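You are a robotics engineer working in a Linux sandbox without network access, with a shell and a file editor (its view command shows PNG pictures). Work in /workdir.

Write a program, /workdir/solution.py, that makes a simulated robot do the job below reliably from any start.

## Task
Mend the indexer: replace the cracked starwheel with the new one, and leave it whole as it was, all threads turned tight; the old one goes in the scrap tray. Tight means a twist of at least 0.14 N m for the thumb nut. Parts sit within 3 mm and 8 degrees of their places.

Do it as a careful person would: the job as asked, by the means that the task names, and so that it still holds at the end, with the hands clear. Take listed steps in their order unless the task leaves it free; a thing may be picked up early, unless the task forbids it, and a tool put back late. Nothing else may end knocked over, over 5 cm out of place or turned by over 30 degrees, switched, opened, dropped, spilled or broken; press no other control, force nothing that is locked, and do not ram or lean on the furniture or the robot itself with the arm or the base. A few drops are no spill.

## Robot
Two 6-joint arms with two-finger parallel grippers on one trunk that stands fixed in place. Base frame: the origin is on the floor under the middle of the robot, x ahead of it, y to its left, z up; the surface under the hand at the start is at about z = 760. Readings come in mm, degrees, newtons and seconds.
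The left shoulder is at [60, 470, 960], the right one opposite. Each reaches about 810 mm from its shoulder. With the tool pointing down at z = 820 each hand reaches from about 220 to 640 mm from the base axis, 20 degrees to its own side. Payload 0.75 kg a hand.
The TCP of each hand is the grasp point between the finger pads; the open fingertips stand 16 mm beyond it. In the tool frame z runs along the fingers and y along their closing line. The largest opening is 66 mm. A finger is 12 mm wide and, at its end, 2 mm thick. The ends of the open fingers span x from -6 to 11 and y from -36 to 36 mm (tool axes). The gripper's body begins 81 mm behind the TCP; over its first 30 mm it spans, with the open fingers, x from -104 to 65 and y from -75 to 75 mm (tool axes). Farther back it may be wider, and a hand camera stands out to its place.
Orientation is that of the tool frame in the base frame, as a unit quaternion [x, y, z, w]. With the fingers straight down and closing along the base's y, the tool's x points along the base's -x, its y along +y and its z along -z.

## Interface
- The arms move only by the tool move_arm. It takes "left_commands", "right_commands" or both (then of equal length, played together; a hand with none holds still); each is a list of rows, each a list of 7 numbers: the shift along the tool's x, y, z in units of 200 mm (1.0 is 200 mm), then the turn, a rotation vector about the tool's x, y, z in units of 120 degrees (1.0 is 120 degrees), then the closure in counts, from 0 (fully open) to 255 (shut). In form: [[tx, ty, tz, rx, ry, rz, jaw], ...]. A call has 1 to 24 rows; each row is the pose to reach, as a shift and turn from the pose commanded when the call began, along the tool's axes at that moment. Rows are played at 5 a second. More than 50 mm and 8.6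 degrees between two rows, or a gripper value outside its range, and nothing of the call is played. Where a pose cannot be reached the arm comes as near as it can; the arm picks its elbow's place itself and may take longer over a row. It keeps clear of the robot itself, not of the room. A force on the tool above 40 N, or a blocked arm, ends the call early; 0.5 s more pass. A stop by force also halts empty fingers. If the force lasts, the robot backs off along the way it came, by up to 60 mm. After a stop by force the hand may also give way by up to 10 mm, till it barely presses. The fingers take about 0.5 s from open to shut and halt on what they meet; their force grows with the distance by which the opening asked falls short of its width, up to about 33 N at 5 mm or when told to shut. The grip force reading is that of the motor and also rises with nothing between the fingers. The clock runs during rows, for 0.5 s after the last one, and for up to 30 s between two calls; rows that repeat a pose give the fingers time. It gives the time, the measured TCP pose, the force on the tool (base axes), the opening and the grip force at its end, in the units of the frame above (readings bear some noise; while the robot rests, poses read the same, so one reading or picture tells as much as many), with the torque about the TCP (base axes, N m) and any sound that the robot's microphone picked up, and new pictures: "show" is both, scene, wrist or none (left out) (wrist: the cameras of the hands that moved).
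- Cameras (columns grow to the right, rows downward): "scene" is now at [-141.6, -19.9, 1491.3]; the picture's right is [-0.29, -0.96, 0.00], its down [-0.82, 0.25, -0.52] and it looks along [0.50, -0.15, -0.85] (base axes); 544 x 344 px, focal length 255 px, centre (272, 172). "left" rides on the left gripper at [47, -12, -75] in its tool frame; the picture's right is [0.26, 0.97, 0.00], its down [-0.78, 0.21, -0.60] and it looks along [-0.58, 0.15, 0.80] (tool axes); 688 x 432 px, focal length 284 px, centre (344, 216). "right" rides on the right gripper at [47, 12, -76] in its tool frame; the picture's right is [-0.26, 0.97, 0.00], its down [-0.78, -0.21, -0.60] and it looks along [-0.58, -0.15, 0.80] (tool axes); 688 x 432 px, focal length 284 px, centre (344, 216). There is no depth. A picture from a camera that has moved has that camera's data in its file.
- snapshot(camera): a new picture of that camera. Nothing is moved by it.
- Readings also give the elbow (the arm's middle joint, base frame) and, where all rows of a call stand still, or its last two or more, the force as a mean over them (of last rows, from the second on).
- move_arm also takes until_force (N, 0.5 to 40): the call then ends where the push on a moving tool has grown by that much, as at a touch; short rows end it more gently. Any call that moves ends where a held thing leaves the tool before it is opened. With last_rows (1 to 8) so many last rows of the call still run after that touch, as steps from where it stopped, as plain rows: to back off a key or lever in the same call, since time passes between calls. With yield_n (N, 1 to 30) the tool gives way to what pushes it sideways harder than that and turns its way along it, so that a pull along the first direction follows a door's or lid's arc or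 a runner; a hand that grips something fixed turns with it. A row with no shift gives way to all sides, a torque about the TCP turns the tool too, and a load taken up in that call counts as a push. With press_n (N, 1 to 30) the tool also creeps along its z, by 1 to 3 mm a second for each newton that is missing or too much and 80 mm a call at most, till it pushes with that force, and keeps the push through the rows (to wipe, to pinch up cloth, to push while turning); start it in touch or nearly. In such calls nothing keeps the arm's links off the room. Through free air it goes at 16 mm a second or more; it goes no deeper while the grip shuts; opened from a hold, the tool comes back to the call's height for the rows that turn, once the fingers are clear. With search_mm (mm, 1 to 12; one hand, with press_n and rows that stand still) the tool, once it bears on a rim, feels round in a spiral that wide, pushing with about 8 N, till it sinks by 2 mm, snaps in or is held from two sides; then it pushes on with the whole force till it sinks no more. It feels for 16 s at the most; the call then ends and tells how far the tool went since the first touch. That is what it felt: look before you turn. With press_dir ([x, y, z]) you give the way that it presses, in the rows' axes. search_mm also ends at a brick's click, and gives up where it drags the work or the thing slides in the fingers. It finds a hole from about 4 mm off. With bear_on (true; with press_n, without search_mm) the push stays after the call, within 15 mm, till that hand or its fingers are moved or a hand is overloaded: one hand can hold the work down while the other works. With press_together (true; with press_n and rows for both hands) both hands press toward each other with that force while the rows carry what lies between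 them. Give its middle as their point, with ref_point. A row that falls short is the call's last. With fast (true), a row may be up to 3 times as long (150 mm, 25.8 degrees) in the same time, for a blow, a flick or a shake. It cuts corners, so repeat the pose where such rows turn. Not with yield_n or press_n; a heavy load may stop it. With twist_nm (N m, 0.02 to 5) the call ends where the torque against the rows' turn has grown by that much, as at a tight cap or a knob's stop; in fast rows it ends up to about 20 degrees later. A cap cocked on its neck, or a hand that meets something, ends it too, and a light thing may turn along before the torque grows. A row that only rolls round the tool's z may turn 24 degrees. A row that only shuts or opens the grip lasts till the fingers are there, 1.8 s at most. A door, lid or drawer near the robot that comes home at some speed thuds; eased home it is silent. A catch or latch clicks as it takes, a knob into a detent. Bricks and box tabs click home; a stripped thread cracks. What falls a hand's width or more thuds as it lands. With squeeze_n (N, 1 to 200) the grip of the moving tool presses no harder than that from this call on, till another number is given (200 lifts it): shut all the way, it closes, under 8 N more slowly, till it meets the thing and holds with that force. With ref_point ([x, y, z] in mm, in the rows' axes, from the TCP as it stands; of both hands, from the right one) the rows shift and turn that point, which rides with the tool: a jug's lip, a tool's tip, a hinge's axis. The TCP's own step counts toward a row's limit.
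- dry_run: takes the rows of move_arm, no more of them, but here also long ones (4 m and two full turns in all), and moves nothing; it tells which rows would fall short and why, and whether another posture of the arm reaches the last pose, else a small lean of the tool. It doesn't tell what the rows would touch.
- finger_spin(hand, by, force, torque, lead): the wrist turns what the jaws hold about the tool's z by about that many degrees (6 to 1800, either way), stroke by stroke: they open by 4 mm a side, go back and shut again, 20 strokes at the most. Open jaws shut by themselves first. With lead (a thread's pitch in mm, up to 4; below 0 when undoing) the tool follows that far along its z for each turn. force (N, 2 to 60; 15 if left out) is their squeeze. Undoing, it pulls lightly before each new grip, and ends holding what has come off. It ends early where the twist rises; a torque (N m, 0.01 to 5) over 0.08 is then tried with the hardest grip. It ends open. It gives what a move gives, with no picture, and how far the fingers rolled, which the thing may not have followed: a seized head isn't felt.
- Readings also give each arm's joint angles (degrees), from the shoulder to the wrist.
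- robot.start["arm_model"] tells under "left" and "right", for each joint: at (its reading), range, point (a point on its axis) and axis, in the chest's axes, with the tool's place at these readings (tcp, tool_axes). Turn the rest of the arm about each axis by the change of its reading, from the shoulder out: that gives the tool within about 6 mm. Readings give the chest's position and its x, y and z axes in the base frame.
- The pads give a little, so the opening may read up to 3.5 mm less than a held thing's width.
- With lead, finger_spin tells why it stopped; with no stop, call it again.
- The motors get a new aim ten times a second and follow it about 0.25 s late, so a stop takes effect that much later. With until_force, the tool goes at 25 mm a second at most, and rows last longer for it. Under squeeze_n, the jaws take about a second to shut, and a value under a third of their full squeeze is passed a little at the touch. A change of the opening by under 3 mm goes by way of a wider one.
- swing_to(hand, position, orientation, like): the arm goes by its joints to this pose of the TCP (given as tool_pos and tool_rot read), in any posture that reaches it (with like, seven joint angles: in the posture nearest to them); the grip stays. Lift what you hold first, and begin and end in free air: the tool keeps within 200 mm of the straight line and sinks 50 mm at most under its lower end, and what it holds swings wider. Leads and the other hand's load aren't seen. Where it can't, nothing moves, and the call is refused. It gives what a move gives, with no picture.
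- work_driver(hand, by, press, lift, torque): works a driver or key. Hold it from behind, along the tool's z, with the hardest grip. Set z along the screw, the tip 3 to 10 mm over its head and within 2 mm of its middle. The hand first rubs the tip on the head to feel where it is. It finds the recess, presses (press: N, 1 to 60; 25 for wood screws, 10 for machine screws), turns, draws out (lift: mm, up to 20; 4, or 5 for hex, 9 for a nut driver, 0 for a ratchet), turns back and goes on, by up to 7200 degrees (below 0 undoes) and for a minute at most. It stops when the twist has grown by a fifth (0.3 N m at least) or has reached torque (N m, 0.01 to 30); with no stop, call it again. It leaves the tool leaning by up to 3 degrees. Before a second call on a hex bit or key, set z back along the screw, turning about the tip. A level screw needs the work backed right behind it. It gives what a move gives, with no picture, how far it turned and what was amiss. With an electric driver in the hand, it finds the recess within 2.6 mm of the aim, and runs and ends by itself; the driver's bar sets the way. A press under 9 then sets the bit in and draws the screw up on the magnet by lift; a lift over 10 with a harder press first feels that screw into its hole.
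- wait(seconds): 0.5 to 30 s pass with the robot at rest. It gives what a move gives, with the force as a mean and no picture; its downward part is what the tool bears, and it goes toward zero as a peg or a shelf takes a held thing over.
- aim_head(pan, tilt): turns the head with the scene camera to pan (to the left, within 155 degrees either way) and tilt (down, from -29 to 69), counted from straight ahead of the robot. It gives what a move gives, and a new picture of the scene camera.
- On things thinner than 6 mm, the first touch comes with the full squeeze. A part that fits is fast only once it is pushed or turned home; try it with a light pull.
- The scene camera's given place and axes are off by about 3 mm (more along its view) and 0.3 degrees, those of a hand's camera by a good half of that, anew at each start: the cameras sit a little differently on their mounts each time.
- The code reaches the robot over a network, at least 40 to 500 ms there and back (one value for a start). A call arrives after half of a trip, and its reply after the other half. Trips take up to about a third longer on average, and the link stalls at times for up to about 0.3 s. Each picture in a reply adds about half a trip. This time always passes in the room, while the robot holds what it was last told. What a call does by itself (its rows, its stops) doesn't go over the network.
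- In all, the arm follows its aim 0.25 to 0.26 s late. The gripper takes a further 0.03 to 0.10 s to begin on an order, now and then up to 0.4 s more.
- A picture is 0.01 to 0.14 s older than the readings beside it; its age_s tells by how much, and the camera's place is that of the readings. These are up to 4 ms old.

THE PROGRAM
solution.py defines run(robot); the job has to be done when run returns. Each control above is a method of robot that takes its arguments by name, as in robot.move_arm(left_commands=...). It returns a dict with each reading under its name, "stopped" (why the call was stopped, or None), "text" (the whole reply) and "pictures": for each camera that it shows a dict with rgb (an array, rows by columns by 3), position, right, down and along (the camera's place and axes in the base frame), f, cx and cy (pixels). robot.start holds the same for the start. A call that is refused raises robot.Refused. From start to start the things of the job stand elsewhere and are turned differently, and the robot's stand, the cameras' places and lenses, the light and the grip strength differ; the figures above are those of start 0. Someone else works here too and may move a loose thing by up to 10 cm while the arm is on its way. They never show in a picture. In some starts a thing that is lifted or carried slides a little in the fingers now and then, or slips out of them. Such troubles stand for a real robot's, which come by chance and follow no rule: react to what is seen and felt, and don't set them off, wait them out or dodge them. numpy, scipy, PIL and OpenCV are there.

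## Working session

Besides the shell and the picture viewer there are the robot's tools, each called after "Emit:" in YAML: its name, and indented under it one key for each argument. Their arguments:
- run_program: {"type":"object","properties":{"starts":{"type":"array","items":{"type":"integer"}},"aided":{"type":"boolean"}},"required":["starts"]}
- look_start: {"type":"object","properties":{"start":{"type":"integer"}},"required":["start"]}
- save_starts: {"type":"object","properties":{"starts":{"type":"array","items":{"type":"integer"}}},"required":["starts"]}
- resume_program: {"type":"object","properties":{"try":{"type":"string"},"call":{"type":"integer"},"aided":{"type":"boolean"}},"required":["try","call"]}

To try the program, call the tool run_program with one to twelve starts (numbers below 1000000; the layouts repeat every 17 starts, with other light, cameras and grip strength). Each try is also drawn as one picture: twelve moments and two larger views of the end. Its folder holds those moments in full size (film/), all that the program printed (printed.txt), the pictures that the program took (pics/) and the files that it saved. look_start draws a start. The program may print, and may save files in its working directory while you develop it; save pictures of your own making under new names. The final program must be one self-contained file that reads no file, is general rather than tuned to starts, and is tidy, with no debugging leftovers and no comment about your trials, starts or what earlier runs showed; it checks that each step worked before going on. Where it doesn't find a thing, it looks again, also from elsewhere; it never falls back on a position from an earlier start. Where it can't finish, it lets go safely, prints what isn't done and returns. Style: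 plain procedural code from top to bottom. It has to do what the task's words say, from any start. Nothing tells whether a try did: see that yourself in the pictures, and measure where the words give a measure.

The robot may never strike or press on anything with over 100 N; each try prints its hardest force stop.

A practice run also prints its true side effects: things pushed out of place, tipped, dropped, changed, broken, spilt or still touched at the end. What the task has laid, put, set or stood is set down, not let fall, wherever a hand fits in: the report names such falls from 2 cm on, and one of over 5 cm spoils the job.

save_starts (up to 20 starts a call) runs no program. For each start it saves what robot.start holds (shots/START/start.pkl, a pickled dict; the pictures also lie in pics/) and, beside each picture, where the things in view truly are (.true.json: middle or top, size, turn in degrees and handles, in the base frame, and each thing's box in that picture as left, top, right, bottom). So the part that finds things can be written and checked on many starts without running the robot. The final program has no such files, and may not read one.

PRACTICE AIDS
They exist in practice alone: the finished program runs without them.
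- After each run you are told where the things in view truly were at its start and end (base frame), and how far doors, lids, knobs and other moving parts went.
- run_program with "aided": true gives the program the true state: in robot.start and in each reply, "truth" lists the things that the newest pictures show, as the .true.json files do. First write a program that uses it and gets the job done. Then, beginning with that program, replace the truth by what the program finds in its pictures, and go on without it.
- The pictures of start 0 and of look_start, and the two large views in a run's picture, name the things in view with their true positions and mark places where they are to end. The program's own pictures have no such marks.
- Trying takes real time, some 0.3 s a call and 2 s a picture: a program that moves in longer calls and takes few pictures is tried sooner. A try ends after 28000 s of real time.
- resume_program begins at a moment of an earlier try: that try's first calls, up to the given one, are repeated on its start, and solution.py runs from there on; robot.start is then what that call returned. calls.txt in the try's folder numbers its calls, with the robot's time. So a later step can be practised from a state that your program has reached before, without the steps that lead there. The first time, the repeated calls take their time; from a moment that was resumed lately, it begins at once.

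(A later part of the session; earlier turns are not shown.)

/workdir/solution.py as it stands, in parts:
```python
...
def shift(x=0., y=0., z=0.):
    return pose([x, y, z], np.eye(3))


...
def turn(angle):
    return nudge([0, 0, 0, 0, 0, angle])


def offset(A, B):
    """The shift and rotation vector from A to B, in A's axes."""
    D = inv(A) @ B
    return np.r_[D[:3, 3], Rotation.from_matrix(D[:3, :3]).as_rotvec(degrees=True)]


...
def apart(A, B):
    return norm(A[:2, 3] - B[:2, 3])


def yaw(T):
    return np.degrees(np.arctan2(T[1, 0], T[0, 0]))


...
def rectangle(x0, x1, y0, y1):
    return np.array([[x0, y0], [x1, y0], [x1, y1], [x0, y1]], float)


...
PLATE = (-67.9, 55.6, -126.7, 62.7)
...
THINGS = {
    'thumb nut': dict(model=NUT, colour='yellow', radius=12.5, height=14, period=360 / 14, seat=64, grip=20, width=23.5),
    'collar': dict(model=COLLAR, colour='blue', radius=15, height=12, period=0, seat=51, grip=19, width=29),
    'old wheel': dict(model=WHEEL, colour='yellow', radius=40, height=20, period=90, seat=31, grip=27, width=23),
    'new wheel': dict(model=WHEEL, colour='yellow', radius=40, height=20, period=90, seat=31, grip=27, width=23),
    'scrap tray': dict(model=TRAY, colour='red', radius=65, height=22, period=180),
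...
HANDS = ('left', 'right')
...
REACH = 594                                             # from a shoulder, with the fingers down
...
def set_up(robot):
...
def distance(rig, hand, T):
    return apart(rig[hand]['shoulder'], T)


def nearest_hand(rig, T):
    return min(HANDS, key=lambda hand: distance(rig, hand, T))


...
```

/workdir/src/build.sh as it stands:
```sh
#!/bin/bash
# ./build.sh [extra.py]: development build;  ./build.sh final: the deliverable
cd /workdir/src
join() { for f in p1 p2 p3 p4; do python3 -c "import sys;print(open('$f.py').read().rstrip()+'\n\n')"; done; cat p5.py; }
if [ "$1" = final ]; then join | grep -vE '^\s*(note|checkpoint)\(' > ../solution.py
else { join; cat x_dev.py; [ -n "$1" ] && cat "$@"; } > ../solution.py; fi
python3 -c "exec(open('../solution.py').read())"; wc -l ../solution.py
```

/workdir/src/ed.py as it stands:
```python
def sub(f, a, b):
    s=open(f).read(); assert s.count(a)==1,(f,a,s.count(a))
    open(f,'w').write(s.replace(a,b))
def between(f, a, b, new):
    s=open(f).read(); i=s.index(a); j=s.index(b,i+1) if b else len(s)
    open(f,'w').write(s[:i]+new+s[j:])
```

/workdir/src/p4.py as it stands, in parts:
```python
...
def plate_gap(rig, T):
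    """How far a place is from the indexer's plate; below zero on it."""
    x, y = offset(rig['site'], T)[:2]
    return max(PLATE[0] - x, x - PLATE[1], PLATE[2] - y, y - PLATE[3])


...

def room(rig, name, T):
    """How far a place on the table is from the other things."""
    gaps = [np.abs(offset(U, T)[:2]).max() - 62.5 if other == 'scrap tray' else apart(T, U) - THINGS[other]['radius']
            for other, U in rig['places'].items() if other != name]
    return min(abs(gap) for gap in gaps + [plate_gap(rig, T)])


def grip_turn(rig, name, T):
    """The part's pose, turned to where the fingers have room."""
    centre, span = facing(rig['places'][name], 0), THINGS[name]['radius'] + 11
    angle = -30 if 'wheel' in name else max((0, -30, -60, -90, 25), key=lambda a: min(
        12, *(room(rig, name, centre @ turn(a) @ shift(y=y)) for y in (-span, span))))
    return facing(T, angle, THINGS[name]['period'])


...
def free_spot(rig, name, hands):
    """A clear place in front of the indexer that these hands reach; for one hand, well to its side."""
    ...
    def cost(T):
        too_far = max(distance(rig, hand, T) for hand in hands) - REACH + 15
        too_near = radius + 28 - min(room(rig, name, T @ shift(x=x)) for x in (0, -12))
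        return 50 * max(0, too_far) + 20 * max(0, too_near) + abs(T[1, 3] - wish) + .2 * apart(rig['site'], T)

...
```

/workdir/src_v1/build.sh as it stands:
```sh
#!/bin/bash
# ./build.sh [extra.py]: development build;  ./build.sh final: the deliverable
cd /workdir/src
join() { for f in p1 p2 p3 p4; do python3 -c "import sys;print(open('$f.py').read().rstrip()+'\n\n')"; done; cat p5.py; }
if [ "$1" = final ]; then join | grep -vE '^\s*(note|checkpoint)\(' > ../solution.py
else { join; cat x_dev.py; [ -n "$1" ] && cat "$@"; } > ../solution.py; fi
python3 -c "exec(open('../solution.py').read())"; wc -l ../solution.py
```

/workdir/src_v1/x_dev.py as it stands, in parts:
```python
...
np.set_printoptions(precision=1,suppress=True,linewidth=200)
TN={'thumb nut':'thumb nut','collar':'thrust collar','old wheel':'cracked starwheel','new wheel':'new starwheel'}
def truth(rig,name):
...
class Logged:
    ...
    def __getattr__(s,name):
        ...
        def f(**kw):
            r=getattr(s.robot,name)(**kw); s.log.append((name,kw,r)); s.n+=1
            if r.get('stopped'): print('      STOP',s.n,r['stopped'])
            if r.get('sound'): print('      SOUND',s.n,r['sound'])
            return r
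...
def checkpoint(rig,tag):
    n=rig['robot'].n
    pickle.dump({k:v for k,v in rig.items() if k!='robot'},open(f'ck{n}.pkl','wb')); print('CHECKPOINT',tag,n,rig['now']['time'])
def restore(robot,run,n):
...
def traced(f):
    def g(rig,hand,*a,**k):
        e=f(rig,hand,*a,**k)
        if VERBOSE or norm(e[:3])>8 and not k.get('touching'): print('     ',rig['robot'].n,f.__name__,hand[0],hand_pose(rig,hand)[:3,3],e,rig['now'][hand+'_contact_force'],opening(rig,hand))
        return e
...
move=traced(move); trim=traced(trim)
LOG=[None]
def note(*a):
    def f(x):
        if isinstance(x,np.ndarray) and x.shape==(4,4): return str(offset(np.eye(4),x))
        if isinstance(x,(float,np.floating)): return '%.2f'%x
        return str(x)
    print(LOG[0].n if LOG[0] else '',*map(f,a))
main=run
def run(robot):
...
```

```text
truly, at the start (base frame, mm): new starwheel middle [352.0, -281.0, 770.0], turned 118.0 degrees; thrust collar middle [410.0, 12.0, 817.0], turned -90.0 degrees; thumb nut middle [410.0, 12.0, 831.0], turned -90.0 degrees; cracked starwheel middle [410.0, 12.0, 801.0], turned -90.0 degrees; scrap tray top [320.0, 170.0, 764.0], turned -90.0 degrees; scrap tray middle [320.0, 170.0, 771.0], turned -90.0 degrees; driver disc middle [412.0, -45.0, 794.0], turned to 0.0 degrees (shut 0.0, open 360.0); indexer leaflet middle [495.0, 327.0, 893.0], turned -91.0 degrees
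truly, at the end (base frame, mm): new starwheel middle [352.0, -281.0, 770.0], turned 118.0 degrees; thrust collar middle [295.0, 66.0, 766.0], turned -104.0 degrees; thumb nut middle [307.0, 149.0, 772.0], turned -116.0 degrees; cracked starwheel middle [332.0, 167.0, 783.0], turned -91.0 degrees; scrap tray top [320.0, 170.0, 764.0], turned -90.0 degrees; scrap tray middle [320.0, 170.0, 771.0], turned -90.0 degrees; indexer leaflet middle [495.0, 327.0, 893.0], turned -91.0 degrees; driver disc middle [412.0, -45.0, 794.0], turned to 0.0 degrees (shut 0.0, open 360.0)
truly, parts that move: driver disc turns from 0 (shut) to 360 (open) degrees: 0 at the start, 0 to 0 on the way, 0 at the end
[337.3 167.  766.4  -0.4  -0.6   0.5] (332.0, 167.0, 2.0, -91.0, 13)
209 sight old wheel 0.46 [337.4 167.1 775.6  -0.4   0.5  -0.1] (332.0, 167.0, 2.0, -91.0, 13)
211 sight old wheel 0.50 [342.8 169.3 764.3  -0.3   0.5  -3.7] (332.0, 167.0, 2.0, -91.0, 13)
      218 move l [285.9 240.6 916.1] [ 2.3 -3.4  7.6 -1.3 -1.  -0. ] [-2.8, 3.8, -0.2] 38.7
220 sight old wheel 0.42 [337.1 167.8 770.5  -0.2   1.2  -0.7] (332.0, 167.0, 2.0, -91.0, 13)
222 sight old wheel 0.47 [337.6 166.9 775.6  -0.4   0.5  -0.3] (332.0, 167.0, 2.0, -91.0, 13)
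224 sight old wheel 0.52 [340.3 168.8 766.7   0.1   0.5  -2.2] (332.0, 167.0, 2.0, -91.0, 13)
233 sight old wheel 0.42 [337.4 167.1 765.9  -0.2  -0.5   0.5] (332.0, 167.0, 2.0, -91.0, 13)
235 sight old wheel 0.48 [337.6 167.  775.8  -0.5   0.5  -0.2] (332.0, 167.0, 2.0, -91.0, 13)
237 sight old wheel 0.53 [341.  168.8 766.8   0.    0.5  -2.3] (332.0, 167.0, 2.0, -91.0, 13)
      244 move l [286.9 241.5 916.6] [ 1.  -4.5  7.1 -0.8 -0.8 -0.1] [-2.7, 4.1, -1.0] 38.7
246 sight old wheel 0.43 [337.  168.  770.6  -0.1   1.   -1. ] (332.0, 167.0, 2.0, -91.0, 13)
248 sight old wheel 0.50 [337.6 166.8 776.1  -0.4   0.7   0.3] (332.0, 167.0, 2.0, -91.0, 13)
250 sight old wheel 0.53 [340.5 168.9 766.4   0.    0.7  -2. ] (332.0, 167.0, 2.0, -91.0, 13)
259 sight old wheel 0.44 [337.9 167.3 765.2  -0.2  -0.5   0.6] (332.0, 167.0, 2.0, -91.0, 13)
261 sight old wheel 0.48 [337.4 166.9 775.2  -0.4   0.4  -0.3] (332.0, 167.0, 2.0, -91.0, 13)
263 sight old wheel 0.51 [340.7 168.4 766.7  -0.1   0.6  -2.2] (332.0, 167.0, 2.0, -91.0, 13)
      270 move l [285.5 239.6 915.8] [ 2.8 -2.3  7.8 -1.2 -0.9  0.2] [-3.0, 4.3, -0.8] 38.7
272 sight old wheel 0.43 [337.3 167.8 770.5  -0.2   1.2  -0.9] (332.0, 167.0, 2.0, -91.0, 13)
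274 sight old wheel 0.47 [337.7 166.7 775.6  -0.4   0.5  -0.2] (332.0, 167.0, 2.0, -91.0, 13)
276 sight old wheel 0.52 [340.4 168.9 767.   -0.    0.6  -2.2] (332.0, 167.0, 2.0, -91.0, 13)
      283 move l [286.7 240.5 916.3] [ 1.2 -3.5  7.4 -0.9 -1.   0.2] [-3.2, 4.2, -0.5] 38.7
285 sight old wheel 0.42 [337.6 167.1 765.9  -0.3  -0.5   0.4] (332.0, 167.0, 2.0, -91.0, 13)
287 sight old wheel 0.51 [338.  166.5 775.   -0.7   0.5  -1.3] (332.0, 167.0, 2.0, -91.0, 13)
289 sight old wheel 0.54 [340.1 168.5 767.1  -0.1   0.6  -2.2] (332.0, 167.0, 2.0, -91.0, 13)
Stopped: the old wheel could not be picked up. Not done: putting the cracked starwheel in the scrap tray, fitting the new starwheel, fitting the collar, screwing the thumb nut tight.

start 14: the program ran to its end; ended at 383 s after 273 calls; force stops 0; side effects: none; picture: runs/020_start14/film.png
truly, at the start (base frame, mm): new starwheel middle [315.0, -176.0, 770.0], turned 42.0 degrees; thrust collar middle [410.0, 12.0, 817.0], turned -90.0 degrees; thumb nut middle [410.0, 12.0, 831.0], turned -90.0 degrees; cracked starwheel middle [410.0, 12.0, 801.0], turned -90.0 degrees; scrap tray top [320.0, 170.0, 764.0], turned -90.0 degrees; driver disc middle [412.0, -45.0, 794.0], turned to 0.0 degrees (shut 0.0, open 360.0); scrap tray middle [320.0, 170.0, 771.0], turned -90.0 degrees; indexer leaflet middle [501.0, 325.0, 893.0], turned -90.0 degrees
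truly, at the end (base frame, mm): new starwheel middle [315.0, -176.0, 770.0], turned 42.0 degrees; thrust collar middle [295.0, 57.0, 766.0], turned -91.0 degrees; thumb nut middle [309.0, 134.0, 771.0], turned -113.0 degrees; cracked starwheel middle [324.0, 162.0, 783.0], turned -83.0 degrees; scrap tray top [321.0, 168.0, 764.0], turned -90.0 degrees; scrap tray middle [321.0, 168.0, 771.0], turned -90.0 degrees; indexer leaflet middle [501.0, 325.0, 893.0], turned -90.0 degrees; driver disc middle [412.0, -45.0, 794.0], turned to 0.0 degrees (shut 0.0, open 360.0)
truly, parts that move: driver disc turns from 0 (shut) to 360 (open) degrees: 0 at the start, 0 to 0 on the way, 0 at the end
64.8 764.7  -0.2   0.6   9.5] (324.0, 162.0, 2.0, -83.0, 14)
172 sight old wheel 0.46 [323.7 160.9 771.8  -0.2   0.5   9.2] (324.0, 162.0, 2.0, -83.0, 14)
174 sight old wheel 0.45 [328.  160.1 772.4   0.1  -0.4   7.1] (324.0, 162.0, 2.0, -83.0, 14)
176 sight old wheel 0.48 [326.4 164.6 764.8  -0.2   0.6   9.4] (324.0, 162.0, 2.0, -83.0, 14)
185 sight old wheel 0.46 [323.8 160.6 772.   -0.3   0.4   9.1] (324.0, 162.0, 2.0, -83.0, 14)
187 sight old wheel 0.46 [328.2 159.5 772.3  -0.   -0.2   6.9] (324.0, 162.0, 2.0, -83.0, 14)
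189 sight old wheel 0.48 [326.5 165.  765.   -0.3   0.6   9.5] (324.0, 162.0, 2.0, -83.0, 14)
198 sight old wheel 0.46 [323.8 160.9 771.3  -0.2   0.6   9.1] (324.0, 162.0, 2.0, -83.0, 14)
200 sight old wheel 0.49 [328.4 159.6 771.8   0.1  -0.3   6.9] (324.0, 162.0, 2.0, -83.0, 14)
202 sight old wheel 0.49 [327.2 165.2 763.7  -0.1   0.7   9.7] (324.0, 162.0, 2.0, -83.0, 14)
211 sight old wheel 0.45 [324.1 160.5 772.1  -0.3   0.7   8.9] (324.0, 162.0, 2.0, -83.0, 14)
213 sight old wheel 0.51 [325.9 161.7 776.1  -0.2  -0.3   7.6] (324.0, 162.0, 2.0, -83.0, 14)
215 sight old wheel 0.48 [325.9 163.7 766.8  -0.4   0.5   8.8] (324.0, 162.0, 2.0, -83.0, 14)
224 sight old wheel 0.46 [324.2 160.9 772.   -0.3   1.    8.9] (324.0, 162.0, 2.0, -83.0, 14)
226 sight old wheel 0.48 [327.8 160.1 773.3  -0.   -0.3   7. ] (324.0, 162.0, 2.0, -83.0, 14)
228 sight old wheel 0.47 [326.5 164.6 764.8  -0.3   0.5   9.5] (324.0, 162.0, 2.0, -83.0, 14)
237 sight old wheel 0.47 [324.  160.9 771.1  -0.2   0.5   9.1] (324.0, 162.0, 2.0, -83.0, 14)
239 sight old wheel 0.47 [327.2 160.4 773.2   0.   -0.3   7.2] (324.0, 162.0, 2.0, -83.0, 14)
241 sight old wheel 0.47 [326.7 164.9 764.5  -0.2   0.4   9.5] (324.0, 162.0, 2.0, -83.0, 14)
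250 sight old wheel 0.46 [323.7 161.  771.   -0.2   0.5   9.1] (324.0, 162.0, 2.0, -83.0, 14)
252 sight old wheel 0.45 [329.  159.  770.8  -0.   -0.1   6.4] (324.0, 162.0, 2.0, -83.0, 14)
254 sight old wheel 0.44 [326.9 165.3 763.9  -0.2   0.6   9.7] (324.0, 162.0, 2.0, -83.0, 14)
263 sight old wheel 0.46 [324.1 160.7 771.8  -0.2   0.5   9. ] (324.0, 162.0, 2.0, -83.0, 14)
265 sight old wheel 0.45 [328.7 159.8 772.2   0.1  -0.4   7.2] (324.0, 162.0, 2.0, -83.0, 14)
267 sight old wheel 0.47 [326.8 164.4 765.2  -0.3   0.5   9.4] (324.0, 162.0, 2.0, -83.0, 14)
Stopped: the old wheel could not be picked up. Not done: putting the cracked starwheel in the scrap tray, fitting the new starwheel, fitting the collar, screwing the thumb nut tight.

start 16: the program ran to its end; ended at 455 s after 301 calls; force stops 0; side effects: none; picture: runs/020_start16/film.png
truly, at the start (base frame, mm): new starwheel middle [480.0, -173.0, 770.0], turned -60.0 degrees; thrust collar middle [410.0, 12.0, 817.0], turned -90.0 degrees; thumb nut middle [410.0, 12.0, 831.0], turned -90.0 degrees; cracked starwheel middle [410.0, 12.0, 801.0], turned -90.0 degrees; scrap tray top [320.0, 170.0, 764.0], turned -90.0 degrees; scrap tray middle [320.0, 170.0, 771.0], turned -90.0 degrees; driver disc middle [412.0, -45.0, 794.0], turned to 0.0 degrees (shut 0.0, open 360.0); indexer leaflet middle [501.0, 325.0, 893.0], turned -90.0 degrees
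truly, at the end (base frame, mm): new starwheel middle [480.0, -173.0, 770.0], turned -60.0 degrees; thrust collar middle [295.0, 64.0, 766.0], turned -89.0 degrees; thumb nut middle [312.0, 145.0, 771.0], turned -115.0 degrees; cracked starwheel middle [328.0, 161.0, 785.0], turned -90.0 degrees; scrap tray top [321.0, 168.0, 764.0], turned -90.0 degrees; scrap tray middle [321.0, 168.0, 771.0], turned -90.0 degrees; indexer leaflet middle [501.0, 325.0, 893.0], turned -90.0 degrees; driver disc middle [412.0, -45.0, 794.0], turned to 0.0 degrees (shut 0.0, open 360.0)
truly, parts that move: driver disc turns from 0 (shut) to 360 (open) degrees: 0 at the start, 0 to 0 on the way, 0 at the end
 0.46 [340.7 154.7 762.   -0.    0.1   1. ] (328.0, 161.0, 1.0, -90.0, 17)
      226 move l [281.4 105.8 876.6] [ 3.9 -2.9  8.4 -1.  -0.4  0.4] [-3.5, 6.2, 0.3] 38.9
227 sight old wheel 0.48 [344.  165.1 765.9  -0.2  -0.6  -3.1] (328.0, 161.0, 1.0, -90.0, 17)
227 sight old wheel 0.46 [349.6 165.6 762.3  -0.3  -0.3  -6.6] (328.0, 161.0, 1.0, -90.0, 17)
237 sight old wheel 0.42 [340.3 164.8 760.1   0.2   1.5  -1.4] (328.0, 161.0, 1.0, -90.0, 17)
239 sight old wheel 0.49 [337.  158.2 768.5  -0.5   0.2   2.5] (328.0, 161.0, 1.0, -90.0, 17)
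241 sight old wheel 0.48 [344.2 164.7 766.2  -0.7  -0.7  -4.3] (328.0, 161.0, 1.0, -90.0, 17)
      248 move l [247.5 306.7 954.5] [ 1.8 -3.   7.4 -1.1 -1.   0.2] [-3.2, 3.1, -1.0] 38.9
251 sight old wheel 0.39 [335.4 163.7 774.6  -0.    0.2  -0.8] (328.0, 161.0, 1.0, -90.0, 17)
253 sight old wheel 0.44 [336.  161.3 777.5  -0.6   0.1  -1.4] (328.0, 161.0, 1.0, -90.0, 17)
255 sight old wheel 0.47 [347.7 164.9 765.3  -0.3  -0.4  -7.5] (328.0, 161.0, 1.0, -90.0, 17)
      262 move l [282.9 235.7 914.6] [ 4.1 -2.5  8.6 -1.4 -0.9 -0.1] [-2.9, 3.8, -0.4] 38.9
264 sight old wheel 0.36 [337.6 161.9 763.   -0.1  -0.1   0.1] (328.0, 161.0, 1.0, -90.0, 17)
      265 move l [288.5 218.3 891.7] [-3.2  4.6 -6.7  1.   0.5 -0.4] [3.2, -4.8, -0.6] 38.9
266 sight old wheel 0.42 [344.7 160.8 761.   -0.1  -0.2   2.5] (328.0, 161.0, 1.0, -90.0, 17)
      267 move l [283.  107.6 877.9] [ 2.3 -4.7  7.1 -1.3 -0.5  0.2] [-1.6, 4.9, 1.2] 38.9
268 sight old wheel 0.45 [348.8 166.4 762.8  -0.2  -0.3  -6.3] (328.0, 161.0, 1.0, -90.0, 17)
      275 move l [286.5 237.5 915.4] [ 0.8 -4.2  7.3 -1.4 -1.1  0.4] [-3.8, 3.5, -0.4] 38.9
277 sight old wheel 0.40 [335.5 163.7 774.9  -0.2   0.4  -0.9] (328.0, 161.0, 1.0, -90.0, 17)
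279 sight old wheel 0.48 [335.  161.7 779.1  -0.5   0.6   1.2] (328.0, 161.0, 1.0, -90.0, 17)
281 sight old wheel 0.48 [348.6 165.3 764.   -0.4  -0.4  -7.6] (328.0, 161.0, 1.0, -90.0, 17)
291 sight old wheel 0.35 [337.4 162.5 763.1   0.1  -0.4  -0.1] (328.0, 161.0, 1.0, -90.0, 17)
293 sight old wheel 0.40 [343.8 155.7 763.1  -0.2  -0.2  -3.5] (328.0, 161.0, 1.0, -90.0, 17)
295 sight old wheel 0.47 [342.7 164.9 766.6  -0.5  -0.5  -2. ] (328.0, 161.0, 1.0, -90.0, 17)
295 sight old wheel 0.50 [345.2 165.3 764.8  -0.7  -0.8  -4. ] (328.0, 161.0, 1.0, -90.0, 17)
Stopped: the old wheel could not be picked up. Not done: putting the cracked starwheel in the scrap tray, fitting the new starwheel, fitting the collar, screwing the thumb nut tight.
```

```bash
cd /workdir/src && cat > /tmp/e1.py <<'EOF'
import sys; sys.path.insert(0,'/workdir/src')
from ed import *
between('p4.py','def room(','def grip_turn','''def gaps(rig, name, T):
    """How far a place is from the edge of each other thing; below zero inside it."""
    return np.array([plate_gap(rig, T)] + [
        np.abs(offset(U, T)[:2]).max() - 62.5 if other == 'scrap tray' else apart(T, U) - THINGS[other]['radius']
        for other, U in rig['places'].items() if other != name])


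''')
sub('p4.py',"12, *(room(rig, name, centre @ turn(a) @ shift(y=y)) for y in (-span, span))))","12, *(np.abs(gaps(rig, name, centre @ turn(a) @ shift(y=y))).min() for y in (-span, span))))")
sub('p4.py',"min(room(rig, name, T @ shift(x=x)) for x in (0, -12))","min(gaps(rig, name, T @ shift(x=x)).min() for x in (0, -12))")
sub('x_dev.py',"    print(LOG[0].n if LOG[0] else '',*map(f,a))","    print(LOG[0].n if LOG[0] else '',*map(f,a),file=NOTES,flush=True)")
sub('x_dev.py',"LOG=[None]\n","LOG=[None]\nclass Lazy:\n    f=None\n    def write(s,t):\n        s.f=s.f or open('notes.txt','w'); s.f.write(t)\n    def flush(s): s.f and s.f.flush()\nNOTES=Lazy()\n")
s=open('x_dev.py').read()
s=s.replace("print('      STOP',s.n,r['stopped'])","note('STOP',r['stopped'])").replace("print('      SOUND',s.n,r['sound'])","note('SOUND',r['sound']); print('SOUND',s.n,r['sound'])")
s=s.replace("print('CHECKPOINT',tag,n,rig['now']['time'])","note('CHECKPOINT',tag,n,rig['now']['time'])")
s=s.replace("print('     ',rig['robot'].n,f.__name__,","note('     ',f.__name__,")
open('x_dev.py','w').write(s)
EOF
python3 /tmp/e1.py && ./build.sh && cd /workdir && cat > dev/spots.py <<'EOF'
import sys,pickle,glob,time
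sys.path.insert(0,'/workdir')
import solution as S, numpy as np, cv2
from solution import *
class R: pass
ims=[]
for st in [0,1,4,5,6,15,14,3,8]:
    r=R(); r.start=pickle.load(open(f'/workdir/shots/{st}/start.pkl','rb'))
    rig=set_up(r)
    tr={t['name']:t for t in r.start.get('truth',[])}
    import json
    if not tr:
        for f in glob.glob(f'/workdir/shots/{st}/**/*scene*.true.json',recursive=True):
            for t in json.load(open(f)):
                if 'centre' in t: tr[t['name']]=t
    c=tr['thumb nut']['centre'] if 'thumb nut' in tr else tr['cracked starwheel']['centre']
    rig['site']=shift(c[0],c[1],760); rig['places']={'scrap tray':shift(c[0]-90,c[1]+158,760),'new wheel':shift(*tr['new starwheel']['centre'][:2],760)}
    hand=nearest_hand(rig,rig['site'])
    im=np.full((400,700,3),255,np.uint8)
    P=lambda x,y:(int(350-y),int(600-x))
    cv2.rectangle(im,P(c[0]+PLATE[0],c[1]+PLATE[2]),P(c[0]+PLATE[1],c[1]+PLATE[3]),(80,80,80),1)
    cv2.rectangle(im,P(c[0]-90-57,c[1]+158-62),P(c[0]-90+57,c[1]+158+62),(0,0,255),1)
    cv2.line(im,P(c[0]-200,-350),P(c[0]-200,350),(0,0,0))
    def draw(n,T,col): cv2.circle(im,P(*T[:2,3]),int(THINGS[n]['radius']),col,2); print(st,n,T[:2,3],[round(distance(rig,h,T)) for h in HANDS],gaps(rig,n,T).min().round(), round(yaw(grip_turn(dict(rig,places={**rig['places'],n:T}),n,T))))
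    draw('new wheel',rig['places']['new wheel'],(0,200,200))
    t0=time.time()
    for n,col in (('thumb nut',(0,140,255)),('collar',(255,0,0))):
        T=free_spot(rig,n,[hand]); rig['places'][n]=T; draw(n,T,col)
    th=nearest_hand(rig,rig['places']['scrap tray'])
    if th!=hand: draw('old wheel',free_spot(rig,'old wheel',HANDS),(0,100,100))
    if distance(rig,hand,rig['places']['new wheel'])>REACH-8: draw('new wheel',free_spot(rig,'new wheel',HANDS),(0,200,0))
    print(time.time()-t0)
    cv2.putText(im,f'{st} {hand}',(5,20),0,.7,(0,0,0)); ims.append(im)
cv2.imwrite('/tmp/spots.png',cv2.resize(np.vstack([np.hstack(ims[i:i+3]) for i in (0,3,6)]),None,fx=.65,fy=.65,interpolation=cv2.INTER_AREA))
EOF
python3 dev/spots.py
```

```text
1204 ../solution.pyTraceback (most recent call last):
  File "/workdir/dev/spots.py", line 16, in <module>
    c=tr['thumb nut']['centre'] if 'thumb nut' in tr else tr['cracked starwheel']['centre']
                                                          ~~^^^^^^^^^^^^^^^^^^^^^
KeyError: 'cracked starwheel'
```

```bash
cd /workdir && ls shots/0 shots/0/pics; cat shots/0/pics/*scene.true.json | head -c 900
```

```text
shots/0:
pics
start.pkl

shots/0/pics:
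000_left.json
000_left.png
000_left.true.json
000_right.json
000_right.png
000_right.true.json
000_scene.json
000_scene.png
000_scene.true.json
{"time_s": 0.0, "things": [{"name": "new starwheel", "centre": [362.0, -214.0, 770.0], "size": [69.0, 69.0, 20.0], "yaw": 16.0, "tilt": 0, "foot_top_z": [760.0, 780.0], "box": [272, 141, 295, 161]}, {"name": "thrust collar", "centre": [410.0, 12.0, 817.0], "size": [30.0, 30.0, 12.0], "yaw": -90.0, "tilt": 0, "foot_top_z": [811.0, 823.0], "box": [209, 142, 219, 151]}, {"name": "thumb nut", "centre": [410.0, 12.0, 831.0], "size": [25.0, 25.0, 14.0], "yaw": -90.0, "tilt": 0, "foot_top_z": [824.0, 838.0], "box": [209, 139, 217, 147]}, {"name": "cracked starwheel", "centre": [410.0, 12.0, 801.0], "size": [69.0, 69.0, 20.0], "yaw": -90.0, "tilt": 0, "foot_top_z": [791.0, 811.0], "box": [204, 141, 227, 160]}, {"name": "scrap tray", "top": [320.0, 170.0, 764.0], "size": [116.0, 106.0], "yaw": -90.0}, {"name": "driver disc", "centre": [412.0, -45.0, 794.0], "moves": "turns", "axis": [0.0, 0.0, 1.
```

```bash
cd /workdir && sed -i 's/for t in json.load(open(f)):/for t in json.load(open(f))["things"]:/; s/glob.glob(f.\/workdir\/shots\/{st}\/\*\*\/\*scene\*.true.json.,recursive=True)/glob.glob(f"\/workdir\/shots\/{st}\/pics\/*.true.json")/' dev/spots.py && python3 dev/spots.py
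```

```text
0 new wheel [ 362. -214.] [748, 396] 99.0 0
0 thumb nut [297.5  67. ] [468, 587] 40.0 0
0 collar [245.  47.] [462, 549] 44.0 0
0 new wheel [270. -38.] [550, 480] 72.0 0
0.6492965221405029
1 new wheel [ 378. -336.] [866, 345] 171.0 0
1 thumb nut [ 297.5 -118. ] [634, 425] 45.0 0
1 collar [245. -98.] [597, 416] 44.0 0
1 old wheel [270. -13.] [527, 503] 70.0 0
0.6506283283233643
4 new wheel [ 480. -241.] [826, 478] 76.0 0
4 thumb nut [ 347.5 -118. ] [654, 455] 45.0 0
4 collar [295. -98.] [615, 440] 44.0 0
4 old wheel [320. -13.] [548, 526] 70.0 0
0.6540169715881348
5 new wheel [ 332. -176.] [701, 401] 111.0 0
5 thumb nut [297.5 117. ] [425, 633] 40.0 0
5 collar [245.  97.] [416, 597] 44.0 0
5 new wheel [270.   2.] [513, 517] 72.0 0
0.6333584785461426
6 new wheel [ 438. -118.] [699, 516] 103.0 0
6 thumb nut [297.5 117. ] [426, 633] 45.0 0
6 collar [245. 137.] [381, 634] 44.0 0
6 new wheel [270.   2.] [513, 517] 72.0 0
0.6454901695251465
15 new wheel [ 480. -116.] [721, 549] 51.0 0
15 thumb nut [347.5 117. ] [455, 653] 40.0 0
15 collar [295.  97.] [441, 614] 44.0 0
15 new wheel [320.   2.] [535, 539] 72.0 0
0.6396856307983398
14 new wheel [ 315. -176.] [694, 389] 61.0 0
14 thumb nut [297.5  67. ] [468, 587] 40.0 0
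14 collar [245.  47.] [462, 549] 44.0 0
14 new wheel [270. -38.] [550, 480] 72.0 0
0.6502780914306641
3 new wheel [ 324. -274.] [790, 329] 109.0 0
3 thumb nut [ 297.5 -118. ] [634, 425] 45.0 0
3 collar [245. -98.] [598, 415] 44.0 0
3 old wheel [270. -13.] [527, 503] 70.0 0
0.6246340274810791
8 new wheel [ 422. -256.] [811, 421] 91.0 0
8 thumb nut [ 347.5 -118. ] [655, 454] 45.0 0
8 collar [295. -98.] [615, 440] 44.0 0
8 old wheel [320. -13.] [549, 526] 70.0 0
0.6328282356262207
```

View /tmp/spots.png

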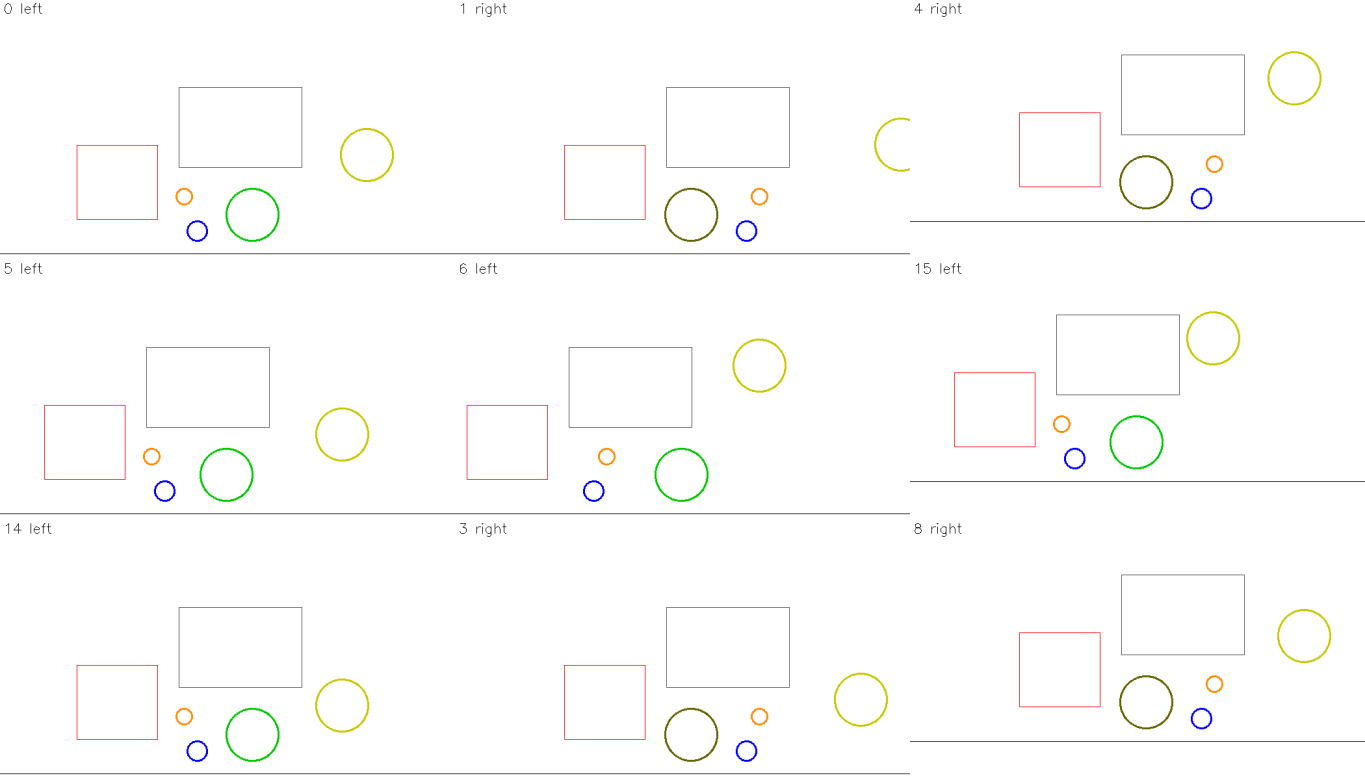

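```bash
cd /workdir/runs && for s in 3 7 8 10; do echo == $s; grep -E "held|pull|put |closer|sight|STOP|SOUND|level (75|63|38)" 020_start$s/printed.txt | cut -c1-130 | awk '{ if ($2=="held" || $2=="pull" || $2=="put") print; else if ($2=="level") n++ } END {print n, "levels"}'; done | head -120; grep -l SOUND 0{19,20}*/printed.txt; grep -h "thud\|crack\|click" 0{19,20}*/calls.txt | head
```

```text
== 3
107 pull 8 0.69 [-5.0, -5.3, -16.7] (410.0, -38.0, 69.0, 149.0, 0)
113 pull 8 0.30 [3.5, 5.0, -13.9] (410.0, -38.0, 70.0, -91.0, 0)
121 pull 8 5.70 [0.8, 0.1, -4.0] (409.0, -40.0, 75.0, 30.0, 1)
122 pull 14 13.50 [-1.6, -0.9, -3.9] (409.0, -39.0, 83.0, 30.0, 1)
123 held 0.86 [  0.4  -0.1 -19.9   0.2  -0.   -3.8]
131 put thumb nut 4 [ 294.8 -119.5  760.     0.     0.    -0.1] (297.0, -124.0, 0.0, 14.0, 0)
146 held 0.84 [  0.4  -0.3 -20.7  -0.1   0.1   0. ]
153 put collar 4 [242.2 -98.5 760.    0.    0.    0.3] (244.0, -103.0, 0.0, -90.0, 0)
174 held 0.76 [  2.1  -0.  -26.9   0.3  -0.5   0.4]
181 put old wheel 4 [268.6 -12.5 760.    0.    0.    0. ] (271.0, -18.0, 0.0, -90.0, 0)
213 put old wheel 8 [328.8 118.3 760.    0.    0.   -0.7] (330.0, 116.0, 4.0, -90.0, 0)
232 held 0.86 [  0.1  -0.2 -27.8  -0.2  -0.1  -0.1]
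236 held 0.87 [  0.1  -0.2 -27.7  -0.2  -0.   -0.1]
259 held 0.90 [ -0.1  -0.2 -17.9  -0.1   0.1   0.6]
261 held 0.87 [ -0.1  -0.2 -18.   -0.1   0.1   0.1]
287 held 0.86 [ -0.3  -0.1 -19.4   0.2  -0.1   2.1]
290 held 0.86 [ -0.4  -0.1 -19.1   0.2  -0.1   3.8]
11 levels
== 7
92 pull 8 0.80 [5.9, 6.9, -14.0] (410.0, -38.0, 69.0, 138.0, 0)
98 pull 8 0.60 [8.8, 10.1, -12.9] (410.0, -38.0, 70.0, -102.0, 0)
104 pull 8 8.60 [2.3, 3.2, -2.1] (410.0, -39.0, 78.0, 18.0, 1)
105 pull 14 13.70 [-1.2, -2.2, -3.1] (409.0, -40.0, 83.0, 19.0, 1)
106 held 0.90 [  0.3   0.1 -19.6   0.3   0.1   9. ]
114 put thumb nut 4 [ 296.9 -118.1  760.     0.     0.    -0.1] (298.0, -118.0, 0.0, -12.0, 0)
127 held 0.89 [  0.3  -0.2 -20.2  -0.   -0.4   0.5]
134 put collar 4 [ 242.4 -103.4  760.     0.     0.     0.3] (243.0, -104.0, 0.0, -89.0, 0)
149 held 0.89 [ -0.1  -0.1 -26.9  -0.1   0.1   0.3]
156 put old wheel 4 [269.5 -17.1 760.    0.    0.    0.1] (270.0, -17.0, 0.0, -90.0, 0)
188 put old wheel 4 [322.9 114.4 760.    0.    0.   -0.5] (325.0, 113.0, 4.0, -90.0, 0)
208 held 0.90 [  0.6  -0.1 -26.3   0.    0.1   0.1]
211 held 0.92 [  0.5  -0.1 -26.2   0.    0.1   0.1]
236 held 0.90 [ -0.2  -0.1 -19.8  -0.1   0.2   0.1]
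242 held 0.90 [ -0.1  -0.2 -19.9  -0.1   0.2   0. ]
264 held 0.87 [ -0.7  -0.1 -19.8  -0.4  -0.2   0.5]
270 held 0.91 [ -0.7  -0.1 -19.7  -0.4  -0.2   0.9]
15 levels
== 8
132 pull 8 0.10 [-7.7, -9.1, -17.3] (460.0, -38.0, 69.0, 152.0, 0)
140 pull 8 6.20 [3.9, 4.8, -3.2] (460.0, -38.0, 78.0, -88.0, 0)
141 pull 14 18.10 [-3.8, -3.7, -3.1] (460.0, -38.0, 90.0, -88.0, 0)
142 held 0.92 [  0.8  -0.  -21.1  -0.4  -0.4   7.4]
149 put thumb nut 4 [ 341.4 -114.3  760.     0.     0.     0.1] (349.0, -116.0, 0.0, -114.0, 0)
165 held 0.93 [ -0.9  -0.1 -20.6   0.    0.2   0. ]
172 put collar 4 [ 288.9 -135.7  760.     0.     0.    -0.1] (296.0, -138.0, 0.0, -89.0, 0)
189 held 0.90 [ -0.   -0.1 -27.1   0.   -0.1  -0. ]
197 put old wheel 8 [314.7 -10.2 760.    0.    0.    0.1] (324.0, -13.0, 0.0, -89.0, 0)
227 put old wheel 4 [367.  117.4 760.    0.    0.   -0.3] (373.0, 114.0, 4.0, -90.0, 0)
256 held 0.92 [ -0.8   0.  -25.4   0.2   0.1   0.1]
258 held 0.92 [ -0.8   0.1 -25.4   0.2   0.1   0.1]
282 held 0.86 [  1.5  -0.  -17.4   0.1  -0.    0.4]
291 held 0.92 [  1.5  -0.  -17.4   0.1  -0.    0.1]
312 held 0.91 [  1.   -0.1 -20.   -0.2   0.2   2. ]
315 held 0.91 [  0.8  -0.  -19.8  -0.2   0.2   0.6]
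10 levels
== 10
121 pull 8 -0.20 [8.2, 9.3, -12.9] (460.0, -38.0, 69.0, 137.0, 0)
129 pull 8 0.20 [15.6, 16.6, -7.5] (460.0, -38.0, 70.0, -105.0, 0)
136 pull 8 7.40 [9.0, 11.3, -1.3] (460.0, -39.0, 77.0, 13.0, 2)
137 pull 14 10.20 [1.3, 1.4, -3.7] (457.0, -41.0, 80.0, 13.0, 1)
139 held 0.82 [ -0.9  -0.3 -21.   -0.6  -0.8   8. ]
146 put thumb nut 4 [ 344.3 -117.6  760.     0.     0.     0.4] (349.0, -112.0, 0.0, -14.0, 0)
162 held 0.84 [ -1.2  -0.2 -20.9   0.    0.2   0.2]
169 put collar 4 [291.3 -98.8 760.    0.    0.    0.5] (296.0, -93.0, 0.0, -90.0, 0)
183 held 0.89 [  0.3  -0.1 -26.1   0.2  -0.2   0.1]
190 put old wheel 4 [320.3 -19.5 760.    0.    0.    0.1] (325.0, -12.0, 0.0, -91.0, 0)
220 put old wheel 8 [363.2 106.4 760.    0.    0.    1.3] (369.0, 113.0, 4.0, -90.0, 0)
242 held 0.85 [ -0.2  -0.2 -25.9  -0.3   0.    0.4]
246 held 0.87 [ -0.2  -0.3 -25.8  -0.3   0.    0.3]
250 held 0.85 [ -0.2  -0.2 -25.8  -0.3   0.1   0.3]
277 held 0.90 [  0.8  -0.1 -19.   -0.2  -0.2  -0.5]
279 held 0.90 [  0.8  -0.1 -19.   -0.2  -0.2   0.1]
301 held 0.87 [ -0.2  -0.2 -21.2  -0.2  -0.    0.9]
304 held 0.87 [ -0.3  -0.1 -21.1  -0.2  -0.   -0.2]
308 held 0.87 [ -0.4  -0.1 -21.   -0.2  -0.   -0.6]
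16 levels
```

Emit:
run_program:
  starts: [17,19,26,22,23,28]
  aided: true

```text
start 17: the program ran to its end; ended at 619 s after 421 calls; force stops 0; side effects: none; picture: runs/021_start17/film.png
truly, at the start (base frame, mm): new starwheel middle [362.0, -214.0, 770.0], turned 16.0 degrees; thrust collar middle [410.0, 12.0, 817.0], turned -90.0 degrees; thumb nut middle [410.0, 12.0, 831.0], turned -90.0 degrees; cracked starwheel middle [410.0, 12.0, 801.0], turned -90.0 degrees; scrap tray top [320.0, 170.0, 764.0], turned -90.0 degrees; driver disc middle [412.0, -45.0, 794.0], turned to 0.0 degrees (shut 0.0, open 360.0); scrap tray middle [320.0, 170.0, 771.0], turned -90.0 degrees; indexer leaflet middle [501.0, 325.0, 893.0], turned -90.0 degrees
truly, at the end (base frame, mm): new starwheel middle [410.0, 12.0, 801.0], turned 0.0 degrees; thrust collar middle [410.0, 12.0, 817.0], turned -82.0 degrees; thumb nut middle [410.0, 12.0, 831.0], turned -112.0 degrees; cracked starwheel middle [326.0, 163.0, 774.0], turned -89.0 degrees; scrap tray top [320.0, 170.0, 764.0], turned -90.0 degrees; scrap tray middle [320.0, 170.0, 771.0], turned -90.0 degrees; indexer leaflet middle [501.0, 325.0, 893.0], turned -90.0 degrees; driver disc middle [412.0, -45.0, 794.0], turned to 0.3 degrees (shut 0.0, open 360.0)
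truly, parts that move: driver disc turns from 0 (shut) to 360 (open) degrees: 0 at the start, 0 to 0.3 on the way, 0.3 at the end
The indexer is mended and the cracked starwheel is in the scrap tray.

start 19: the program ran to its end; ended at 589 s after 409 calls; force stops 0; side effects: none; picture: runs/021_start19/film.png
truly, at the start (base frame, mm): new starwheel middle [397.0, -158.0, 770.0], turned -174.0 degrees; thrust collar middle [410.0, 12.0, 817.0], turned -90.0 degrees; thumb nut middle [410.0, 12.0, 831.0], turned -90.0 degrees; cracked starwheel middle [410.0, 12.0, 801.0], turned -90.0 degrees; scrap tray top [320.0, 170.0, 764.0], turned -90.0 degrees; scrap tray middle [320.0, 170.0, 771.0], turned -90.0 degrees; driver disc middle [412.0, -45.0, 794.0], turned to 0.0 degrees (shut 0.0, open 360.0); indexer leaflet middle [493.0, 330.0, 893.0], turned -90.0 degrees
truly, at the end (base frame, mm): new starwheel middle [410.0, 12.0, 801.0], turned -179.0 degrees; thrust collar middle [410.0, 12.0, 817.0], turned -81.0 degrees; thumb nut middle [410.0, 12.0, 831.0], turned -111.0 degrees; cracked starwheel middle [329.0, 166.0, 774.0], turned -90.0 degrees; scrap tray top [320.0, 170.0, 764.0], turned -90.0 degrees; scrap tray middle [320.0, 170.0, 771.0], turned -90.0 degrees; indexer leaflet middle [493.0, 330.0, 893.0], turned -90.0 degrees; driver disc middle [412.0, -45.0, 794.0], turned to -0.6 degrees (shut 0.0, open 360.0)
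truly, parts that move: driver disc turns from 0 (shut) to 360 (open) degrees: 0 at the start, -0.6 to 0 on the way, -0.6 at the end
The indexer is mended and the cracked starwheel is in the scrap tray.

start 26: the program ran to its end; ended at 628 s after 388 calls; force stops 0; side effects: none; picture: runs/021_start26/film.png
truly, at the start (base frame, mm): new starwheel middle [338.0, -243.0, 770.0], turned -55.0 degrees; thrust collar middle [410.0, 12.0, 817.0], turned -90.0 degrees; thumb nut middle [410.0, 12.0, 831.0], turned -90.0 degrees; cracked starwheel middle [410.0, 12.0, 801.0], turned -90.0 degrees; scrap tray top [320.0, 170.0, 764.0], turned -90.0 degrees; scrap tray middle [320.0, 170.0, 771.0], turned -90.0 degrees; driver disc middle [412.0, -45.0, 794.0], turned to 0.0 degrees (shut 0.0, open 360.0); indexer leaflet middle [501.0, 325.0, 893.0], turned -90.0 degrees
truly, at the end (base frame, mm): new starwheel middle [410.0, 12.0, 801.0], turned 0.0 degrees; thrust collar middle [410.0, 12.0, 817.0], turned -94.0 degrees; thumb nut middle [410.0, 12.0, 831.0], turned -113.0 degrees; cracked starwheel middle [323.0, 169.0, 774.0], turned -90.0 degrees; scrap tray top [320.0, 170.0, 764.0], turned -90.0 degrees; scrap tray middle [320.0, 170.0, 771.0], turned -90.0 degrees; indexer leaflet middle [501.0, 325.0, 893.0], turned -90.0 degrees; driver disc middle [412.0, -45.0, 794.0], turned to -0.0 degrees (shut 0.0, open 360.0)
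truly, parts that move: driver disc turns from 0 (shut) to 360 (open) degrees: 0 at the start, 0 to 0 on the way, -0 at the end
The indexer is mended and the cracked starwheel is in the scrap tray.

start 22: the program ran to its end; ended at 635 s after 398 calls; force stops 0; side effects: none; picture: runs/021_start22/film.png
truly, at the start (base frame, mm): new starwheel middle [332.0, -176.0, 770.0], turned 133.0 degrees; thrust collar middle [410.0, 62.0, 817.0], turned -90.0 degrees; thumb nut middle [410.0, 62.0, 831.0], turned -90.0 degrees; cracked starwheel middle [410.0, 62.0, 801.0], turned -90.0 degrees; scrap tray top [320.0, 220.0, 764.0], turned -90.0 degrees; scrap tray middle [320.0, 220.0, 771.0], turned -90.0 degrees; indexer leaflet middle [499.0, 359.0, 893.0], turned -90.0 degrees; driver disc middle [412.0, 5.0, 794.0], turned to 0.0 degrees (shut 0.0, open 360.0)
truly, at the end (base frame, mm): new starwheel middle [410.0, 62.0, 801.0], turned 180.0 degrees; thrust collar middle [410.0, 62.0, 817.0], turned -82.0 degrees; thumb nut middle [410.0, 62.0, 831.0], turned -113.0 degrees; cracked starwheel middle [329.0, 213.0, 774.0], turned -85.0 degrees; scrap tray top [320.0, 220.0, 764.0], turned -90.0 degrees; scrap tray middle [320.0, 220.0, 771.0], turned -90.0 degrees; indexer leaflet middle [499.0, 359.0, 893.0], turned -90.0 degrees; driver disc middle [412.0, 5.0, 794.0], turned to -0.0 degrees (shut 0.0, open 360.0)
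truly, parts that move: driver disc turns from 0 (shut) to 360 (open) degrees: 0 at the start, 0 to 0 on the way, -0 at the end
The indexer is mended and the cracked starwheel is in the scrap tray.

start 23: the program ran to its end; ended at 722 s after 386 calls; force stops 0; side effects: none; picture: runs/021_start23/film.png
truly, at the start (base frame, mm): new starwheel middle [438.0, -118.0, 770.0], turned -16.0 degrees; thrust collar middle [410.0, 112.0, 817.0], turned -90.0 degrees; thumb nut middle [410.0, 112.0, 831.0], turned -90.0 degrees; cracked starwheel middle [410.0, 112.0, 801.0], turned -90.0 degrees; scrap tray top [320.0, 270.0, 764.0], turned -90.0 degrees; driver disc middle [412.0, 55.0, 794.0], turned to 0.0 degrees (shut 0.0, open 360.0); scrap tray middle [320.0, 270.0, 771.0], turned -90.0 degrees; indexer leaflet middle [497.0, 426.0, 893.0], turned -89.0 degrees
truly, at the end (base frame, mm): new starwheel middle [410.0, 112.0, 801.0], turned 1.0 degrees; thrust collar middle [410.0, 112.0, 817.0], turned -82.0 degrees; thumb nut middle [410.0, 112.0, 831.0], turned -111.0 degrees; cracked starwheel middle [322.0, 263.0, 774.0], turned -90.0 degrees; scrap tray top [320.0, 270.0, 764.0], turned -90.0 degrees; scrap tray middle [320.0, 270.0, 771.0], turned -90.0 degrees; indexer leaflet middle [497.0, 426.0, 893.0], turned -89.0 degrees; driver disc middle [412.0, 55.0, 794.0], turned to 0.1 degrees (shut 0.0, open 360.0)
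truly, parts that move: driver disc turns from 0 (shut) to 360 (open) degrees: 0 at the start, 0 to 0.1 on the way, 0.1 at the end
The indexer is mended and the cracked starwheel is in the scrap tray.

start 28: the program ran to its end; ended at 613 s after 429 calls; force stops 0; side effects: none; picture: runs/021_start28/film.png
truly, at the start (base frame, mm): new starwheel middle [442.0, -265.0, 770.0], turned -130.0 degrees; thrust collar middle [410.0, 12.0, 817.0], turned -90.0 degrees; thumb nut middle [410.0, 12.0, 831.0], turned -90.0 degrees; cracked starwheel middle [410.0, 12.0, 801.0], turned -90.0 degrees; scrap tray top [320.0, 170.0, 764.0], turned -90.0 degrees; scrap tray middle [320.0, 170.0, 771.0], turned -90.0 degrees; driver disc middle [412.0, -45.0, 794.0], turned to 0.0 degrees (shut 0.0, open 360.0); indexer leaflet middle [498.0, 311.0, 893.0], turned -89.0 degrees
truly, at the end (base frame, mm): new starwheel middle [410.0, 12.0, 801.0], turned -90.0 degrees; thrust collar middle [410.0, 12.0, 817.0], turned -90.0 degrees; thumb nut middle [410.0, 12.0, 831.0], turned -112.0 degrees; cracked starwheel middle [327.0, 163.0, 774.0], turned -89.0 degrees; scrap tray top [320.0, 170.0, 764.0], turned -90.0 degrees; scrap tray middle [320.0, 170.0, 771.0], turned -90.0 degrees; indexer leaflet middle [498.0, 311.0, 893.0], turned -89.0 degrees; driver disc middle [412.0, -45.0, 794.0], turned to 0.4 degrees (shut 0.0, open 360.0)
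truly, parts that move: driver disc turns from 0 (shut) to 360 (open) degrees: 0 at the start, 0 to 0.4 on the way, 0.4 at the end
The indexer is mended and the cracked starwheel is in the scrap tray.
```

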